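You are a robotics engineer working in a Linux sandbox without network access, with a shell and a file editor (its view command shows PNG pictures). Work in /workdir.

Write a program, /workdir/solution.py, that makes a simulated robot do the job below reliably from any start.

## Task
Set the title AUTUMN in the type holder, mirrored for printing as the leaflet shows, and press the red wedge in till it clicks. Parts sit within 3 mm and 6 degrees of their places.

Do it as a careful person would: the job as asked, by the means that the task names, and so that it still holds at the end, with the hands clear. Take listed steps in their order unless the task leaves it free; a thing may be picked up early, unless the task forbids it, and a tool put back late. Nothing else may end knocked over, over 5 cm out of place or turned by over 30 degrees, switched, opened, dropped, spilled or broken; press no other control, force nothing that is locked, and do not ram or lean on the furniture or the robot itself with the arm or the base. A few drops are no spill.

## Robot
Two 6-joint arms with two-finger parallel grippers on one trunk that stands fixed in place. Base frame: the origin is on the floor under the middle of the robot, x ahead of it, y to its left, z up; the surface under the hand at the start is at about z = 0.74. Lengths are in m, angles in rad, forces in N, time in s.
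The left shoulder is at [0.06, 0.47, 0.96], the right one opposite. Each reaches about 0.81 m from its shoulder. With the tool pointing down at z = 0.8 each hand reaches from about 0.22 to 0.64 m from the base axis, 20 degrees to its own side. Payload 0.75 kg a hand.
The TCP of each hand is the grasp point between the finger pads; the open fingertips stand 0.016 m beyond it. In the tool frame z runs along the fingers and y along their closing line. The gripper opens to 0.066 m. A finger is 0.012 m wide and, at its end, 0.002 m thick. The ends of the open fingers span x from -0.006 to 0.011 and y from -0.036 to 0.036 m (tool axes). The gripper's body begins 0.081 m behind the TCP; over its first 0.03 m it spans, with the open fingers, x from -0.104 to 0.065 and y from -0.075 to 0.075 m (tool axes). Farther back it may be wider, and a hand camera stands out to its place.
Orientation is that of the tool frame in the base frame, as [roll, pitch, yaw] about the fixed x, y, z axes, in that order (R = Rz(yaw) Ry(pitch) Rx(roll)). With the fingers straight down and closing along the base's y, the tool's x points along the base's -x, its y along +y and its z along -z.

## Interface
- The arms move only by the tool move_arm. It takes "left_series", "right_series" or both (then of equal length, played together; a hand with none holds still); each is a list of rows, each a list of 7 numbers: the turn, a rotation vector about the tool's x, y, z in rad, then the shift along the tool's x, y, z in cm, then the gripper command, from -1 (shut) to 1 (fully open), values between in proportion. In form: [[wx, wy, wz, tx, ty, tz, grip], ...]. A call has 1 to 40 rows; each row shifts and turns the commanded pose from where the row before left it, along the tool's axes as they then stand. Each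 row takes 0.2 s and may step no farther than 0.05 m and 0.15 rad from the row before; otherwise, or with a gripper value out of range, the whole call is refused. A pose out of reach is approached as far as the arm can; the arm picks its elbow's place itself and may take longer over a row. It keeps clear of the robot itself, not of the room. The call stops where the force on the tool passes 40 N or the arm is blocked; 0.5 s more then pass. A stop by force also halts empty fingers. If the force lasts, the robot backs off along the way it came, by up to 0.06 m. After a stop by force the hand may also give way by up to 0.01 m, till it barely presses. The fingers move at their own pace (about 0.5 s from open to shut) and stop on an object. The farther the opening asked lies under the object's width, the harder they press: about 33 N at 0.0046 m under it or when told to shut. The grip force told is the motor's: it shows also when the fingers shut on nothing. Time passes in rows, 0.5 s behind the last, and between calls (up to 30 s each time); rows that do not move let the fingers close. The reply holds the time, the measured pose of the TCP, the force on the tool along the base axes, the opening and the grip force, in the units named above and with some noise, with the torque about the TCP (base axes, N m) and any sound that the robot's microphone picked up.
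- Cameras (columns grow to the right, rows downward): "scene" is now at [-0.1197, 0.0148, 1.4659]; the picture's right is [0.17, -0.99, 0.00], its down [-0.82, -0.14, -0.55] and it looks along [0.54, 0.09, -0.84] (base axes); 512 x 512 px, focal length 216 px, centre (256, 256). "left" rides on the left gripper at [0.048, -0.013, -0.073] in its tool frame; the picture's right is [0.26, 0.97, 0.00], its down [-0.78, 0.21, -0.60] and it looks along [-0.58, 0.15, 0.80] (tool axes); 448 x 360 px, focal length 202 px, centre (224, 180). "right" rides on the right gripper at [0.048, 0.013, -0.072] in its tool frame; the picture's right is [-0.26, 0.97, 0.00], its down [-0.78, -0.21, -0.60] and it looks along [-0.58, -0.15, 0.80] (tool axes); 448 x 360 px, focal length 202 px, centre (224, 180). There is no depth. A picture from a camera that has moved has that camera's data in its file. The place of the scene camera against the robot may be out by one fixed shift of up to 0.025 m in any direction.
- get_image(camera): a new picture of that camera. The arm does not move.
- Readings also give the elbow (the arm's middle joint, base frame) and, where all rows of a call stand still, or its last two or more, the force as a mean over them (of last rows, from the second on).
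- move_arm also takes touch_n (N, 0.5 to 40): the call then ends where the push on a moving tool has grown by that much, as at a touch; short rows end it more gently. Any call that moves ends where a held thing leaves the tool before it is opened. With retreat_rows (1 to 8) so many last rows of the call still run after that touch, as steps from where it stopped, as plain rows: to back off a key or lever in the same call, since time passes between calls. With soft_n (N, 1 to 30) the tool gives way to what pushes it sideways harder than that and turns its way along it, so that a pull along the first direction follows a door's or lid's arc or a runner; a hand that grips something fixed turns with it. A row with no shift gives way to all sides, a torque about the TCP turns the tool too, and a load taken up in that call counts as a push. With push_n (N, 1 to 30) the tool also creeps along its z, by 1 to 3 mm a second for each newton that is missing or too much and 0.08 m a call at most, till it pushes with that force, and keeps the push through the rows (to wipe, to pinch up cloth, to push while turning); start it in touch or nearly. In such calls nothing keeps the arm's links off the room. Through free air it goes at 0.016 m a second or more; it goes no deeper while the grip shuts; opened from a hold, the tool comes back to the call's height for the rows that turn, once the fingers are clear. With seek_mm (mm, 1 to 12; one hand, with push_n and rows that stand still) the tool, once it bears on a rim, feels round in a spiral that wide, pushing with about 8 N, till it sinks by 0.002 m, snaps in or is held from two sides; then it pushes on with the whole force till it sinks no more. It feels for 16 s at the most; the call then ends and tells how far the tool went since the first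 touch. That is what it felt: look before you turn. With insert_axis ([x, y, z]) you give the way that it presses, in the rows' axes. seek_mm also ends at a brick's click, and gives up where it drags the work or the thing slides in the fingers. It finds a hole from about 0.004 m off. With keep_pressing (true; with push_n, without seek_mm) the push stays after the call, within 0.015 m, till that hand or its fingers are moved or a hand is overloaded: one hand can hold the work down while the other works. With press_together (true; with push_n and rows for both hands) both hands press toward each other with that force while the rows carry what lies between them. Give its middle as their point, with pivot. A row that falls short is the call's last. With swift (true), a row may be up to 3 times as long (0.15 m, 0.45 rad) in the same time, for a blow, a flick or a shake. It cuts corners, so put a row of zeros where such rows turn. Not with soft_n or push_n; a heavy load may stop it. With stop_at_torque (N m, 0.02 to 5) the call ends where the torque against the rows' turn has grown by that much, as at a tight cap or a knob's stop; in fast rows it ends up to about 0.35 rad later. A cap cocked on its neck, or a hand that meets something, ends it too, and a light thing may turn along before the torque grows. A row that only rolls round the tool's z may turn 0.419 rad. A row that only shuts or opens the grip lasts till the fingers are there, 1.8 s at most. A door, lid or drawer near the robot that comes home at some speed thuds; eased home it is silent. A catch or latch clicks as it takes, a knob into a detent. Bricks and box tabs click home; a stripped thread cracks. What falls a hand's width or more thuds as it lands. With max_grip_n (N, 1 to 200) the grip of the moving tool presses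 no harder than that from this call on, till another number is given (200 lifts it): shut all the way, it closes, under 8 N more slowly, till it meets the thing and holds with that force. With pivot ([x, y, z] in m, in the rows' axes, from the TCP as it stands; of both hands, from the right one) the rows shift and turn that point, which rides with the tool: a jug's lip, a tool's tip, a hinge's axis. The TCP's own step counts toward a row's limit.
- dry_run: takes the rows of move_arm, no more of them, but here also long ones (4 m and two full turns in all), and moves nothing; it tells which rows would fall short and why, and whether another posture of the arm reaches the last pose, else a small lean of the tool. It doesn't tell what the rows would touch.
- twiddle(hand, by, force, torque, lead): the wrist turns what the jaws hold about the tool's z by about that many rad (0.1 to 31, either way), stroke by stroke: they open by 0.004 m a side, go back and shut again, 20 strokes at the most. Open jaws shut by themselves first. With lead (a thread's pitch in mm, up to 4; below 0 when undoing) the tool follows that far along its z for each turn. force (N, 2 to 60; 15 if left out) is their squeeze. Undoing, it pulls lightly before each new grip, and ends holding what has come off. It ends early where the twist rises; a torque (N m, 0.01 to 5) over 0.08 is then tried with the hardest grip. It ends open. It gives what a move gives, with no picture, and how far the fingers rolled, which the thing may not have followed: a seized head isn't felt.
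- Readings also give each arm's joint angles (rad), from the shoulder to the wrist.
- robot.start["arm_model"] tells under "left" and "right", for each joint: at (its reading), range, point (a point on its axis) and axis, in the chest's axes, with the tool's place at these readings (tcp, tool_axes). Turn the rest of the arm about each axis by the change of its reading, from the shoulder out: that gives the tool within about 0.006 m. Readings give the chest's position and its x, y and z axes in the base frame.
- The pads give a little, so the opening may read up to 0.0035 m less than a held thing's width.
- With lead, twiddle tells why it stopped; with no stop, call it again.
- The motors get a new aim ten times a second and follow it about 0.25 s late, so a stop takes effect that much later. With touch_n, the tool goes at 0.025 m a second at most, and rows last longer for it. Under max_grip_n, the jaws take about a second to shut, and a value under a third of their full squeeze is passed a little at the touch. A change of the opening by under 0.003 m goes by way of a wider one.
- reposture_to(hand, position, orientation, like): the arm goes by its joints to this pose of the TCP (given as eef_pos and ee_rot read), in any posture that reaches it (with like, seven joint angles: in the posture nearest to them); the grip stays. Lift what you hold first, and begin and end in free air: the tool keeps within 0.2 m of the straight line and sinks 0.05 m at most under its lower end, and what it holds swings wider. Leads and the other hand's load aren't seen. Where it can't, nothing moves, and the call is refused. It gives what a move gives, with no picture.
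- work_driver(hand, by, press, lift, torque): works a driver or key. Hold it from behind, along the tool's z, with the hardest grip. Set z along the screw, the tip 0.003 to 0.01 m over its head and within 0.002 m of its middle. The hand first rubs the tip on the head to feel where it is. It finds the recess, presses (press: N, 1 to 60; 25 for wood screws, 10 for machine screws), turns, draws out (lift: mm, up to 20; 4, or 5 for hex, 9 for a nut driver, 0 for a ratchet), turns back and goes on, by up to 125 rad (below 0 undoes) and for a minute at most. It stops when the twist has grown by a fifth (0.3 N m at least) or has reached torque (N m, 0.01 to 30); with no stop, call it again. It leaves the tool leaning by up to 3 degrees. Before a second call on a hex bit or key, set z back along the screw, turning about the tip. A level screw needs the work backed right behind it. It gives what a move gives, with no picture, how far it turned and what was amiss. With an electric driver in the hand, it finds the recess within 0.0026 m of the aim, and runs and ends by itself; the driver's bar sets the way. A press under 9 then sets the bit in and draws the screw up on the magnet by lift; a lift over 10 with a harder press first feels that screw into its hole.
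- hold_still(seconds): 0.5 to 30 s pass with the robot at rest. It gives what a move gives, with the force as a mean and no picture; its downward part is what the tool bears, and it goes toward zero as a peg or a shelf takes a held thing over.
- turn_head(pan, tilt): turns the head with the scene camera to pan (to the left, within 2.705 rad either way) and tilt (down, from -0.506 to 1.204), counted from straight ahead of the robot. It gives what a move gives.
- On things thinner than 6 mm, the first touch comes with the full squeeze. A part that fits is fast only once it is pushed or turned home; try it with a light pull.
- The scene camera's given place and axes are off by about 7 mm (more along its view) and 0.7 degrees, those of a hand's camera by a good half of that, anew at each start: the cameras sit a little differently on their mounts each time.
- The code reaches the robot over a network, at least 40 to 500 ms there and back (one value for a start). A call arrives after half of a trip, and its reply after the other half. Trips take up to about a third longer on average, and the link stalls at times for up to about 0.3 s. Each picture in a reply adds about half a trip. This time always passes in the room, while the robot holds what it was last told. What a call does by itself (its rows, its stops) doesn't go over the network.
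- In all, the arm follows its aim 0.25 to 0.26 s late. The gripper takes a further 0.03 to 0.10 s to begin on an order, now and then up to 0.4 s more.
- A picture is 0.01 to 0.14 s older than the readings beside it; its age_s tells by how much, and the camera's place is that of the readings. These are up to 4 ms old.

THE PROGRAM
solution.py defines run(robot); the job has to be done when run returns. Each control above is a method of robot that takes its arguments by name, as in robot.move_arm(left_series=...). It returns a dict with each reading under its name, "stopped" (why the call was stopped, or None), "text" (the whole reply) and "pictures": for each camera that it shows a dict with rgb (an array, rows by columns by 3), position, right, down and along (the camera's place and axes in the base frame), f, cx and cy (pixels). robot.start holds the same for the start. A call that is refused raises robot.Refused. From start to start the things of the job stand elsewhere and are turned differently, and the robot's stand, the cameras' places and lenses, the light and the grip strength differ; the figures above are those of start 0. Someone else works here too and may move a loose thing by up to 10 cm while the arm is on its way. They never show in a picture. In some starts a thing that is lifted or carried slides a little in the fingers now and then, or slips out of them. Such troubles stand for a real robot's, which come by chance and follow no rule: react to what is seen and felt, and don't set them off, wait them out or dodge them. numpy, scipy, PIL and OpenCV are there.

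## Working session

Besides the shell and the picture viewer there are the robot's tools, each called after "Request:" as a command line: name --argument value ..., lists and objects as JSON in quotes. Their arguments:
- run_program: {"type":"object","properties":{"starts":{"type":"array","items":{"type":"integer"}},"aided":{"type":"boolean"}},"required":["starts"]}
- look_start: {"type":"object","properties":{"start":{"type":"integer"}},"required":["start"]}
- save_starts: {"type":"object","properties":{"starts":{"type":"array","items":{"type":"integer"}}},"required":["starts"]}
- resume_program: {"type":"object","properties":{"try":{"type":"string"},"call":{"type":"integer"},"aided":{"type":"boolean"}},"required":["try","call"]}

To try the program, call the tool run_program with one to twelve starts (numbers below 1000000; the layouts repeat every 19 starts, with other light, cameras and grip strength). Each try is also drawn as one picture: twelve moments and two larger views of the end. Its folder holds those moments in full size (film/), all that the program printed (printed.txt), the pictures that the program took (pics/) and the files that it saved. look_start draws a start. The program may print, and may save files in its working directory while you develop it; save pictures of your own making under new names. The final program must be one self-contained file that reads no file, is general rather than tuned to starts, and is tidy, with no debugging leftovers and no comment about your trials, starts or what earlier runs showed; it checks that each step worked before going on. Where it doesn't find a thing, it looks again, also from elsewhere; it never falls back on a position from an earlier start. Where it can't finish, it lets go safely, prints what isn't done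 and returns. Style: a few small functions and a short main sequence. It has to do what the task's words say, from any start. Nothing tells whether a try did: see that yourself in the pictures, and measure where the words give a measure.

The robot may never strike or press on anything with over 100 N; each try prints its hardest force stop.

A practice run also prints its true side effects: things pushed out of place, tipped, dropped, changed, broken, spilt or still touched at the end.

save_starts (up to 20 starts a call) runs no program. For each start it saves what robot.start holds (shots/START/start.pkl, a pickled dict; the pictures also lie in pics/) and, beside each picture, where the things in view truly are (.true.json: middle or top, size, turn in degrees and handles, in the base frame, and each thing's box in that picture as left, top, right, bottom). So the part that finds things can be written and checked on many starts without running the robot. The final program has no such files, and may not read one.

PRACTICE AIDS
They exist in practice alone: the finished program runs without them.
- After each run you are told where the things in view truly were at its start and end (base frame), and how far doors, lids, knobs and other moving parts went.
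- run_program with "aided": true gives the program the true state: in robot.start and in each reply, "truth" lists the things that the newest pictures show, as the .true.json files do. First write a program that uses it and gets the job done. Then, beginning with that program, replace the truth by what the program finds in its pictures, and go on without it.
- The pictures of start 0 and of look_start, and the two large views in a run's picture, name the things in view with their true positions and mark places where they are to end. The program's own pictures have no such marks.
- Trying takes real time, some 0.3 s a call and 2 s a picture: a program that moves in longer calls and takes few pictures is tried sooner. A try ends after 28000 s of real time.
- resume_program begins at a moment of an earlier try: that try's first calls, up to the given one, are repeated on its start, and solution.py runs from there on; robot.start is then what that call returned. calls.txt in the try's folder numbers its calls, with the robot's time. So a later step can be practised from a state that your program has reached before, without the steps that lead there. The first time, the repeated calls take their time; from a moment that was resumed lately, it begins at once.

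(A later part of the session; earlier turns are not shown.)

```bash
cd /workdir; ls; ls src dev; cat dev/build.sh; wc -l src/*.py
```

```text
__pycache__
dev
pics
runs
shots
solution.py
src
src_bak1
src_bak2
src_bak3
src_bak4
start0
dev:
004_start12.txt
006_start126.txt
008_start18.txt
008_start31.txt
008_start63.txt
base.py
bench.pkl
bench.py
build.sh
c126b.pkl
cal.py
cal2.py
cal3.py
cal4.py
cam_014_start6.pkl
cam_015_start1.pkl
cam_015_start12.pkl
cam_015_start6.pkl
cam_017_start1.pkl
cam_017_start11.pkl
cam_017_start12.pkl
cam_017_start14.pkl
cam_017_start2.pkl
cam_017_start5.pkl
cam_018_start9.pkl
debug.py
e1.py
e2.py
e3.py
e4.py
e5.py
ed.py
fing0.py
fing1.py
lib.py
m1.py
m2.py
m3.py
m4.py
m_drop.py
rep.py
rep1.py
sheet.py
t1.py
t10.py
t11.py
t12.py
t13.py
t14.py
t15.py
t16.py
t17.py
t18.py
t19.py
t2.py
t20.py
t21.py
t22.py
t23.py
t24.py
t25.py
t26.py
t27.py
t28.py
t29.py
t3.py
t30.py
t31.py
t32.py
t33.py
t34.py
t35.py
t36.py
t37.py
t38.py
t39.py
t4.py
t40.py
t41.py
t42.py
t43.py
t44.py
t45.py
t46.py
t47.py
t48.py
t49.py
t5.py
t50.py
t51.py
t6.py
t7.py
t8.py
t9.py
tend.py
tr.py
tr2.py
vm.py
vs.py

src:
p1_geometry.py
p2_shapes.py
p3_vision.py
p4_belief.py
p5_arm.py
p6_world.py
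p7_room.py
p8_moves.py
p9_work.py
#!/bin/bash
# build.sh [extra main] : development build; build.sh final : the final file
cd /workdir
if [ "$1" = final ]; then cat src/p*.py > solution.py; else cat src/p*.py $1 dev/debug.py > solution.py; fi
python -m py_compile solution.py && wc -l solution.py
   94 src/p1_geometry.py
   98 src/p2_shapes.py
  232 src/p3_vision.py
   87 src/p4_belief.py
  138 src/p5_arm.py
  275 src/p6_world.py
   99 src/p7_room.py
  138 src/p8_moves.py
  378 src/p9_work.py
 1539 total
```

```bash
cd /workdir; cat src/p1*.py src/p2*.py src/p3*.py
```

```text
"""Sets the title AUTUMN, mirrored, in the type holder and presses the wedge in till it clicks.

The hand cameras measure every thing by its edges, and one Kalman filter keeps the things' poses
together with the errors of the arms' readings. Poses are 4 x 4 matrices, in metres and radians.
"""
import contextlib
import copy
import itertools
from collections import namedtuple

import cv2
import numpy as np
from numpy.linalg import inv, norm
from scipy.spatial.transform import Rotation

MM, DEG = 1e-3, np.pi / 180
TABLE = 0.74
TITLE = "AUTUMN"


# ---------------------------------------------------------------- geometry

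def pose(shift=(0, 0, 0), turn=(0, 0, 0)):
    T = np.eye(4)
    T[:3, :3], T[:3, 3] = cv2.Rodrigues(np.array(turn, float))[0], shift
    return T


def up(height):
    return pose((0, 0, height))


def roll(angle):
    return pose(turn=(angle, 0, 0))


def pitch(angle):
    return pose(turn=(0, angle, 0))


def yaw(angle):
    return pose(turn=(0, 0, angle))


def gap(A, B):
    """Shift and turn that lead from pose A to pose B, in A's axes."""
    D = inv(A) @ B
    return np.r_[D[:3, 3], cv2.Rodrigues(D[:3, :3])[0].ravel()]


def apply(T, points):
    return np.asarray(points) @ T[:3, :3].T + T[:3, 3]


def grid(*axes):
    return np.stack(np.meshgrid(*axes, indexing="ij"), -1).reshape(-1, len(axes)).astype(float)


def spread(mm, deg):
    """Standard deviations of a pose, from millimetres and degrees."""
    return np.r_[np.ones(3) * mm * MM, np.ones(3) * deg * DEG]


FACES = [np.eye(4), roll(np.pi / 2), pitch(np.pi / 2), roll(-np.pi / 2), pitch(-np.pi / 2)]    # upright, and on each side
QUARTER_TURNS = [pose(turn=turn) for turn in Rotation.create_group("O").as_rotvec()]


# ---------------------------------------------------------------- the arms' kinematics

SIGN = {"left": -1, "right": 1}
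UPPER_ARM, FOREARM, HAND, CRANK = 0.30594, 0.3, 0.1998, 0.1974


def shoulder(side):
    return np.array([0.06, -0.47 * SIGN[side], 0.96])


def forward(side, q):
    s = SIGN[side]
    elbow = pose(shoulder(side), (0, 0, s * q[0])) @ pitch(q[1] + CRANK) @ pose((0, 0, UPPER_ARM), (0, q[2] - CRANK, 0))
    return elbow @ pose((0, 0, FOREARM), (0, 0, s * q[3])) @ pitch(q[4]) @ pose((0, 0, HAND), (0, 0, s * q[5]))


def inverse(side, T):
    """Joint angles for a tool pose; the elbow comes out straight where the pose is too far."""
    s, wrist = SIGN[side], T[:3, 3] - HAND * T[:3, 2] - shoulder(side)
    bend = np.arccos(np.clip((wrist @ wrist - UPPER_ARM ** 2 - FOREARM ** 2) / (2 * UPPER_ARM * FOREARM), -1, 1))
    swing = np.arctan2(wrist[1], wrist[0])
    lift = np.arccos(wrist[2] / norm(wrist)) - np.arctan2(FOREARM * np.sin(bend), UPPER_ARM + FOREARM * np.cos(bend))
    W = (yaw(swing) @ pitch(lift + bend)).T @ T
    return np.array([s * swing, lift - CRANK, bend + CRANK, s * np.arctan2(W[1, 2], W[0, 2]),
                     np.arccos(np.clip(W[2, 2], -1, 1)), s * np.arctan2(W[2, 1], -W[2, 0])])


# ---------------------------------------------------------------- shapes (given in mm)

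WIDTH = dict(A=25, U=23, T=21, M=31, N=27, W=35, V=19, wedge=14)
DEPTH, BODY, TYPE_HIGH, WEDGE_HIGH = 30, 21, 23, 19.5
LEDGE, FLOOR, RAIL_TOP, RAIL_IN, RAIL_OUT, STOP, END = 14, 15, 23.3, 15.9, 23.1, 83.7, 97
WEDGE_PROFILE = [-4.4, 0, 4.4, 0, 7, 6, 7, WEDGE_HIGH, -7, WEDGE_HIGH, -7, 6]
GLYPHS = dict(
    A=[[-2, 12.6, 1.8, 12.6, 9.6, -10.5, 11.4, -10.7, 11.4, -12.5, 4.6, -12.5, 4.6, -10.7, 6.9, -10.3, 5, -4.2, -2.2, -4.2,
        -3.9, -10.3, -1.4, -10.7, -1.4, -12.5, -10.6, -12.5, -10.6, -10.7, -8.7, -10.2], [1.3, 7.2, -1.2, -1.9, 4.1, -1.9]],
    U=[[-10, 12.5, -3, 12.5, -3, 10.6, -5.2, 10.2, -5.2, -5, -3.8, -8, -1, -9.2, 2, -8, 3.3, -5, 3.3, 10.2, 0.6, 10.6, 0.6, 12.5,
        10.3, 12.5, 10.3, 10.6, 8.4, 10.2, 8.4, -5, 6.5, -9.7, 3.5, -11.9, 0, -12.5, -3.5, -11.7, -6, -9.3, -7.5, -5, -7.5, 10.2, -10, 10.6]],
    T=[[-9.2, 12.5, 9.2, 12.5, 9.2, 5.2, 7.4, 5.2, 6.6, 9.7, 2.4, 9.7, 2.4, -10.1, 5.3, -10.6, 5.3, -12.5, -5.3, -12.5, -5.3, -10.6,
        -2.4, -10.1, -2.4, 9.7, -6.6, 9.7, -7.4, 5.2, -9.2, 5.2]],
    M=[[-14.2, 12.5, -6, 12.5, 0.2, -2.5, 5.7, 12.5, 14, 12.5, 14, 10.6, 11.2, 10, 11.2, -10, 14, -10.6, 14, -12.5, 6, -12.5, 6, -10.6,
        8.8, -10, 8.8, 6, 2, -12.5, 0.3, -12.5, -6.4, 5.8, -6.4, -10, -3.5, -10.6, -3.5, -12.5, -14.2, -12.5, -14.2, -10.6, -11.7, -10,
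        -11.7, 10, -14.2, 10.6]],
    N=[[-12, 12.5, -3.5, 12.5, -3.5, 10.6, -6.3, 10, -6.3, -1.7, 4.5, 12.5, 12.2, 12.5, 12.2, 10.6, 9.1, 10, 9.1, -10, 12.2, -10.6,
        12.2, -12.5, 3.7, -12.5, 3.7, -10.6, 6.4, -10, 6.3, 6.2, -6.3, -12.5, -8.9, -12.5, -8.9, 10, -12, 10.6]],
    W=[[-16.1, 12.5, -8.4, 12.5, -8.4, 10.6, -11.2, 10, -7.9, -2, -2.9, 10.4, -0.6, 10.4, 4.7, -2, 8.8, 10, 6.2, 10.6, 6.2, 12.5,
        16.1, 12.5, 16.1, 10.6, 14.2, 10, 7.2, -12.5, 4.8, -12.5, -0.4, 1.8, -5.4, -12.5, -7.8, -12.5, -14, 10, -16.1, 10.6]],
    V=[[-8, 12.5, -3.4, 12.5, -3.4, 10.6, -4.5, 10, -1.2, -3, 2.5, 10, 1.2, 10.6, 1.2, 12.5, 8, 12.5, 8, 10.6, 6.8, 10, 0.9, -12.5,
        -0.9, -12.5, -6.7, 10, -8, 10.6]])

# Mixes of red, green and blue that are greater inside an outline than outside; GREY: either way.
WARM, RED, INK, DARK, GREY = (0.7, 0, -0.7), (0.4, -0.8, 0.4), (-0.7, 0, 0.7), (-0.08, -0.08, -0.08), (0, 0, 0)

# edges: per short piece its two ends, the normals of its two faces and its tint. solids: boxes that hide things.
Shape = namedtuple("Shape", "edges solids corners glyph")


def edge(a, b, normal, other_normal, tint, length=4):
    ends = np.linspace(a, b, int(np.ceil(norm(np.subtract(b, a)) / length)) + 1) * MM
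    return [(p, q, normal, other_normal, tint) for p, q in zip(ends, ends[1:])]


def prism(outline, low, high, tint, length=4):
    """Edge pieces of an upright prism whose outline runs clockwise."""
    points, pieces = np.reshape(outline, (-1, 2)).astype(float), []
    normals = [np.array([a[1] - b[1], b[0] - a[0], 0]) / norm(b - a) for a, b in zip(points, np.roll(points, -1, 0))]
    for i, (a, b) in enumerate(zip(points, np.roll(points, -1, 0))):
        if norm(b - a) > 2:
            pieces += edge([*a, high], [*b, high], normals[i], (0, 0, 1), tint, length)
            pieces += edge([*a, low], [*b, low], normals[i], (0, 0, -1), tint, length)
        if high - low > 5:
            pieces += edge([*a, low], [*a, high], normals[i], normals[i - 1], tint, length)
    return pieces


def box(x, y, z, tint, length=4):
    return prism([x[0], y[0], x[0], y[1], x[1], y[1], x[1], y[0]], *z, tint, length)


def block_shape(letter):
    body = ((-WIDTH[letter] / 2, WIDTH[letter] / 2), (-DEPTH / 2, DEPTH / 2), (0, BODY))
    edges = box(*body, WARM) + [piece for line in GLYPHS[letter] for piece in prism(line, BODY, TYPE_HIGH, INK)]
    glyph = [[np.c_[np.reshape(line, (-1, 2)), np.full(len(line) // 2, z)] * MM for line in GLYPHS[letter]] for z in (BODY, TYPE_HIGH)]
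    return Shape(np.array(edges), np.array([body]) * MM, grid(*body) * MM, glyph)


def wedge_shape():
    profile = np.reshape(WEDGE_PROFILE, (-1, 2))[::-1]
    edges = np.array(prism(profile, -14.5, 14.5, RED))
    edges[:, :4] = apply(roll(np.pi / 2), edges[:, :4])
    corners = np.array([(x, y, z) for x, z in profile for y in (-14.5, 14.5)])
    solids = [((-7, 7), (-14.5, 14.5), (6, WEDGE_HIGH)), ((-4.4, 4.4), (-14.5, 14.5), (0, 6))]
    return Shape(edges, np.array(solids) * MM, corners * MM, [])


def holder_shape():
    """A base, two rails, the brass stop and the red end."""
    parts = [((-END, END), (-29.6, 29.6), (0, LEDGE), GREY),
             ((-END, END), (RAIL_IN, RAIL_OUT), (LEDGE, RAIL_TOP), GREY), ((-END, END), (-RAIL_OUT, -RAIL_IN), (LEDGE, RAIL_TOP), GREY),
             ((STOP, END), (-RAIL_IN, RAIL_IN), (LEDGE, 26), WARM), ((-END, -STOP), (-RAIL_IN, RAIL_IN), (LEDGE, 22.4), RED)]
    edges = np.array([piece for part in parts for piece in box(*part, 8 if part[3] is GREY else 4)])
    off_table = edges[:, :2, 2].max(1) > 0
    return Shape(edges[off_table], np.array([part[:3] for part in parts]) * MM, grid((-END, END), (-30, 30), (0, 27)) * MM, [])


FINGER_BACK, FINGER_FRONT = ((-2.9, 0.1, 15), (-18.9, 4.5, -30)), ((7, 3.2, 15), (12.7, 14.3, -12))


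def finger_points(points, opening, sign):
    """Points of one finger, given outward from its pad, in the tool's frame (mm)."""
    return (np.array(points, float) + (0, opening / MM / 2, 0)) * (1, sign, 1)


def fingers_shape(opening):
    """The lines where the fingers stand out against the table, as the hand's camera sees them."""
    edges = []
    for s in (-1, 1):
        for line, outward in ((FINGER_BACK, (0, -s, 0)), (FINGER_FRONT, (0, 0.3 * s, 1)), (((-1.4, 0, 16), (5.5, 0, 16)), (0, -s, 1))):
            edges += edge(*finger_points(line, opening, s), outward, (0, 0, 0), DARK)
    return Shape(np.array(edges), [], None, [])


SHAPES = {**{letter: block_shape(letter) for letter in GLYPHS}, "wedge": wedge_shape(), "holder": holder_shape()}


# ---------------------------------------------------------------- measuring in one picture

Fit = namedtuple("Fit", "pose rows misses matched count")
WINDOW, PLAY = 48, 8
LYING = spread((3, 3, 0.1), (0.1, 0.1, 4))


class View:
    """A hand camera's picture, balanced to grey, with its colour classes. Poses here are in the camera's frame."""

    def __init__(self, picture):
        rgb = picture["rgb"].astype(np.float32)
        pixels = rgb.reshape(-1, 3)[::7] + 1
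        pale = pixels[np.ptp(pixels, axis=1) < 0.25 * pixels.max(1)]
        pale = pale[pale.sum(1) >= 0.6 * np.percentile(pale.sum(1), 95)]
        self.rgb = rgb / np.median(pale / pale.mean(1, keepdims=True), axis=0) * (160 / np.median(pale))
        self.rgb = self.rgb.astype(np.float32)
        self.focal, self.centre = picture["f"], np.array([picture["cx"], picture["cy"]]) - 0.5
        r, g, b = cv2.GaussianBlur(self.rgb, (0, 0), 0.6).transpose(2, 0, 1)
        self.warmth, self.redness = (r - b) / (r + 15), (r - 2 * g + b) / (r + 15)
        self.free, self.lit = np.ones(rgb.shape[:2], np.uint8), cv2.dilate(r, np.ones((5, 5))) > 30
        relief = cv2.morphologyEx(g, cv2.MORPH_GRADIENT, np.ones((3, 3)))
        self.plain = (self.warmth < 0.16) & (g > 75) & (relief < 16)

    @property
    def bare(self):
        """The pixels that show an even, pale surface."""
        return self.plain * self.free

    def project(self, points):
        return points[..., :2] / np.maximum(points[..., 2:], 0.01) * self.focal + self.centre

    def sample(self, image, pixels):
        """Values of an image at these pixels, zero outside it."""
        u, v = np.round(pixels).astype(int).T
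        inside = (u > 2) & (v > 2) & (u < image.shape[1] - 3) & (v < image.shape[0] - 3)
        return image[v * inside, u * inside] * inside

    def cover(self, points, margin):
        """Rules out the pixels behind the hull of these points."""
        hull = cv2.convexHull(np.round(self.project(points)).astype(np.int32))
        cv2.fillConvexPoly(self.free, hull, 0)
        cv2.polylines(self.free, [hull], True, 0, 2 * margin + 1)


def hidden(points, blockers):
    """Which points lie behind one of the (shape, pose) pairs."""
    behind = np.zeros(len(points), bool)
    for shape, T in blockers:
        eye, local = inv(T)[:3, 3], apply(inv(T), points)
        for solid in shape.solids:
            passes = (solid + (0.1 * MM, -0.1 * MM) - local[..., None]) / (eye - local + 1e-12)[..., None]
            behind |= np.maximum(passes.min(2).max(1), 0) < np.minimum(passes.max(2).min(1), 1)
    return behind


def visible_edges(view, shape, T, blockers, masked):
    """The edge pieces that should show, and whether each lies on an outline or is a crease."""
    edges = shape.edges
    middle = edges[:, :2].mean(1)
    front = np.einsum("nfk,nk->nf", edges[:, 2:4], inv(T)[:3, 3] - middle) > 0
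    outline = (front[:, 0] != front[:, 1]) | ~edges[:, 3].any(1)
    keep = outline | (front.all(1) & (edges[:, 4, 0] >= 0))
    ends = apply(T, edges[:, :2])
    pixels = view.project(ends)
    keep &= (ends[..., 2].min(1) > 0.025) & (norm(pixels[:, 0] - pixels[:, 1], axis=1) > 1.2)
    keep &= view.sample(view.free if masked else view.lit, pixels.mean(1)) > 0
    keep[keep] = ~hidden(ends[keep].reshape(-1, 3), blockers + [(shape, T)]).reshape(-1, 2).any(1)
    return edges[keep], outline[keep]


def find_edges(view, edges, outline, T, radius):
    """Looks across each piece for its step in colour: gives normals, the steps' places along them, and weights."""
    ends = view.project(apply(T, edges[:, :2]))
    along, middle = ends[:, 1] - ends[:, 0], ends.mean(1)
    normal = along[:, ::-1] * (1, -1) / norm(along, axis=1, keepdims=True)
    outside = view.project(apply(T, edges[:, :2].mean(1) + MM * edges[:, 2:4].sum(1))) - middle
    normal *= np.where((outside * normal).sum(1, keepdims=True) < 0, -1, 1)
    offsets = np.arange(-2 * radius - 3, 2 * radius + 4) / 2
    xy = middle[:, None, None] + normal[:, None, None] * offsets[:, None, None] + along[:, None, None] * np.linspace(-0.35, 0.35, 4)[:, None]
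    strip = cv2.remap(view.rgb, xy.reshape(len(edges), -1, 2).astype(np.float32), None, cv2.INTER_CUBIC, borderMode=cv2.BORDER_REPLICATE)
    profile = strip.reshape(len(edges), len(offsets), -1, 3).mean(2)
    fall = profile[:, :-2] - profile[:, 2:]
    signed = outline & edges[:, 4].any(1)
    contrast, coloured = np.abs(fall.mean(2)), edges[:, 4].sum(1, keepdims=True) > -0.1
    step = np.where(signed[:, None], np.einsum("nok,nk->no", fall, edges[:, 4]) + 0.3 * contrast * coloured, contrast)
    before, here, after = step[:, :-2], step[:, 1:-1], step[:, 2:]
    merit = np.minimum(here, 25) * (here >= before) * (here > after) * np.exp(-(offsets[2:-2] / radius) ** 2)
    best = np.arange(len(edges)), merit.argmax(1)
    offset = offsets[2:-2][best[1]] + 0.25 * (before - after)[best] / np.minimum((before - 2 * here + after)[best], -1e-6)
    weight = np.minimum(here[best] / 12, 1) * (merit[best] > 2) * np.where(outline | ~edges[:, 4].any(1), 1, 0.4)
    return normal, (middle * normal).sum(1) + np.where(weight > 0, offset, 0), weight


def fit_edges(view, shape, guess, doubt, blockers, radii, masked=True):
    """Moves a shape from a guess (with that covariance) onto its edges in the picture."""
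    T, stiffness = guess, inv(doubt)
    edges, outline = visible_edges(view, shape, T, blockers, masked)
    for n, radius in enumerate(radii):
        if n == len(radii) - 2:
            edges, outline = visible_edges(view, shape, T, blockers, masked)
        if len(edges) < 8:
            return Fit(guess, None, None, 0, 0)
        normal, place, weight = find_edges(view, edges, outline, T, radius)
        middle = edges[:, :2].mean(1)
        for scale in (radius / 2, radius / 3, radius / 4):
            points = apply(T, middle)
            miss = place - (view.project(points) * normal).sum(1)
            pull = np.c_[normal, -(normal * points[:, :2]).sum(1) / points[:, 2]] * view.focal / points[:, 2:] @ T[:3, :3]
            trust = weight / np.sqrt(1 + (miss / scale) ** 2) / (0.3 + scale)
            rows, misses = np.c_[pull, np.cross(middle, pull)] * trust[:, None], miss * trust
            change = np.linalg.solve(rows.T @ rows + stiffness, rows.T @ misses - stiffness @ gap(guess, T))
            T = T @ pose(change[:3], change[3:])
    Q, R = np.linalg.qr(rows)
    # Edges along a direction say nothing of a slip that way, so the share that is matched is the worse of x's and y's.
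    sharp = outline | ~edges[:, 4].any(1)
    say = (pull[:, :2] ** 2 / (np.square(pull).sum(1, keepdims=True) + 1e-9) + 0.02) * sharp[:, None]
    matched = ((weight > 0) & (np.abs(miss) < 0.9)) @ say / (say.sum(0) + 1e-9)
    return Fit(T, R, Q.T @ (misses - rows @ change), matched.min(), sharp.sum())


def best_fit(view, shape, guess, doubt, blockers, masked=True):
    """Fits from the guess and, unless that is plainly right, from beside it: parallel edges can mislead."""
    doubt = doubt + np.diag(spread(0.7, 0.5) ** 2)
    best = fit_edges(view, shape, guess, doubt, blockers, (5, 4, 3, 2, 2), masked)
    for axis in (1, 0) if masked else (2, 0, 1):
        sigma, way = np.sqrt(doubt[axis, axis]), np.eye(3)[axis]
        if best.count >= 10 and (best.matched < 0.8 or sigma > 1.2 * MM):
            starts = [best.pose @ pose(way * (gap(best.pose, guess)[axis] + k * max(1.1 * sigma, 2 * MM))) for k in (-2, -1, 1, 2)]
            fits = [best] + [fit_edges(view, shape, start, doubt, blockers, (5, 4, 3, 2, 2), masked) for start in starts]
            best = max(fits, key=lambda fit: fit.matched - 0.01 * gap(guess, fit.pose) @ inv(doubt) @ gap(guess, fit.pose))
    return best


def tint_of(view, kind):
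    return view.redness if kind == "wedge" else view.warmth * (view.redness < 0.3)


def evidence(tint, faintest=0.4):
    """From +1 where a pixel has a part's tint to -1 where it hasn't, measured against the strongest tint nearby."""
    return np.clip((tint / np.maximum(cv2.dilate(tint, np.ones((7, 7))), faintest) - 0.5) * 4, -1, 1)


def sketch(shape, T, to_window):
    """For each pixel of a small window, its shares of the part's sides, its top and its letter."""
    def pixels(points):
        return np.round((to_window(apply(T, points)) * 3 + 1) * 16).astype(np.int32)

    canvas = np.zeros((3 * WINDOW, 3 * WINDOW, 3), np.uint8)
    cv2.fillConvexPoly(canvas, cv2.convexHull(pixels(shape.corners)), (255, 0, 0), shift=4)
    cv2.fillConvexPoly(canvas, cv2.convexHull(pixels(shape.corners[shape.corners[:, 2] > 0.015])), (0, 255, 0), shift=4)
    for layer in shape.glyph:
        cv2.fillPoly(canvas, [pixels(line) for line in layer], (0, 0, 255), shift=4)
    return cv2.resize(canvas, (WINDOW, WINDOW), interpolation=cv2.INTER_AREA).astype(np.float32) / 255


def match_sketches(view, guesses, usable):
    """Slides each (kind, pose) guess over one spot of the picture: gives (gain, kind, pose), the best first."""
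    kind, T = guesses[0]
    centre = apply(T, SHAPES[kind].corners.mean(0))
    zoom = WINDOW / 0.054 * centre[2] ** 2 / view.focal / norm(centre)
    corner = view.project(centre) * zoom - WINDOW / 2
    shift = np.float32([[zoom, 0, PLAY - corner[0]], [0, zoom, PLAY - corner[1]]])
    tint, red, weight = (cv2.warpAffine(image.astype(np.float32), shift, (WINDOW + 2 * PLAY,) * 2)
                         for image in (tint_of(view, kind), view.rgb[..., 0], usable))
    colour = evidence(tint, 0.3)
    light = np.clip((red / np.percentile(np.r_[red[colour * weight > 0], 1], 85) - 0.7) / 0.15, -1, 1)
    ink = -light * np.where(light < 0, 1, np.maximum(colour, 0.3))
    seen = np.dstack([colour, np.minimum(colour, light), ink]).astype(np.float32) * weight[..., None]
    found = []
    for kind, T in guesses:
        drawn = sketch(SHAPES[kind], T, lambda points: view.project(points) * zoom - corner)
        _, gain, _, best = cv2.minMaxLoc(cv2.matchTemplate(seen, drawn, cv2.TM_CCORR))
        found.append((gain, kind, pose(np.r_[np.subtract(best, PLAY) / zoom * centre[2] / view.focal, 0]) @ T))
    return sorted(found, key=lambda entry: -entry[0])


def read_off(view, guesses, usable, blockers):
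    """Picks, of many (kind, pose) guesses for one spot, the one that both colours and edges bear out. Gives its kind and fit."""
    rough = [(kind, fit_edges(view, SHAPES[kind], T, np.diag(spread(3, (2, 2, 5)) ** 2), blockers, (3, 2, 2)))
             for _, kind, T in match_sketches(view, guesses, usable)[:5]]
    enough = max(fit.matched for _, fit in rough) - 0.1
    _, kind, T = match_sketches(view, [(kind, fit.pose) for kind, fit in rough if fit.matched >= enough], usable)[0]
    return kind, fit_edges(view, SHAPES[kind], T, np.diag(spread(3, 2) ** 2), blockers, (2, 2, 2))


def fit_in_all(sights, shape, T):
    """Fits a part at about this pose in each (view, camera, blockers). Gives the mean score, and the pose from the best fit."""
    fits = [(fit_edges(view, shape, inv(camera) @ T, np.diag(spread(4, 5 if sights[1:] else 10) ** 2), blockers, (5, 3, 2, 2)), camera)
            for view, camera, blockers in sights]
    fit, camera = max(fits, key=lambda entry: entry[0].matched * (entry[0].count > 20))
    return np.mean([fit.count * (fit.matched - 0.6) for fit, _ in fits]), camera @ fit.pose


def best_in_all(sights, shape, guesses, count):
    return sorted((fit_in_all(sights, shape, T) for T in guesses), key=lambda entry: -entry[0])[:count]


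def any_way(shape, point):
    """Poses of a part's box about a point: on each face, flat or tilted."""
    tilts = [np.eye(4)] + [turn(angle * DEG) for turn in (roll, pitch) for angle in (-22, 22)]
    return [pose(point) @ yaw(angle * DEG) @ tilt @ face @ pose(-shape.corners.mean(0))
            for angle in range(0, 180, 15) for tilt in tilts for face in FACES[:3]]


def laid_flat(shape, T):
    """The nearest pose in which a part lies flat on the table."""
    axis, middle = T[:3, np.abs(T[2, :3]).argmax()], apply(T, shape.corners.mean(0))
    axis = axis * np.sign(axis[2])
    T = pose(middle, np.cross(axis, (0, 0, 1)) / np.sinc(np.arccos(min(axis[2], 1)) / np.pi)) @ pose(-middle) @ T
    return up(TABLE - apply(T, shape.corners)[:, 2].min()) @ T


def which_way_up(sights, shape, guesses):
    """The best of these poses and of their quarter turns, with its score and its doubt. Lying flat on the table is likeliest."""
    middle = pose(shape.corners.mean(0))
    for count in (2, 1):
        guesses = [T @ middle @ turn @ inv(middle) for _, T in best_in_all(sights, shape, guesses, count) for turn in QUARTER_TURNS]
    score, T = best_in_all(sights, shape, guesses, 1)[0]
    flat_score, flat = best_in_all(sights, shape, [laid_flat(shape, guess) for guess in guesses], 1)[0]
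    if flat_score > 0.75 * score and abs(apply(flat, shape.corners)[:, 2].min() - TABLE) < 0.007:
        return flat_score, laid_flat(shape, flat), LYING
    return score, T, spread(3, 4)


def blobs(mask, smallest=25):
    """Middles and areas of the patches of a mask."""
    mask = cv2.morphologyEx(mask.astype(np.uint8), cv2.MORPH_CLOSE, np.ones((3, 3)))
    _, _, stats, middles = cv2.connectedComponentsWithStats(mask)
    return [(middle, area) for middle, area in zip(middles[1:], stats[1:, 4]) if area >= smallest]
```

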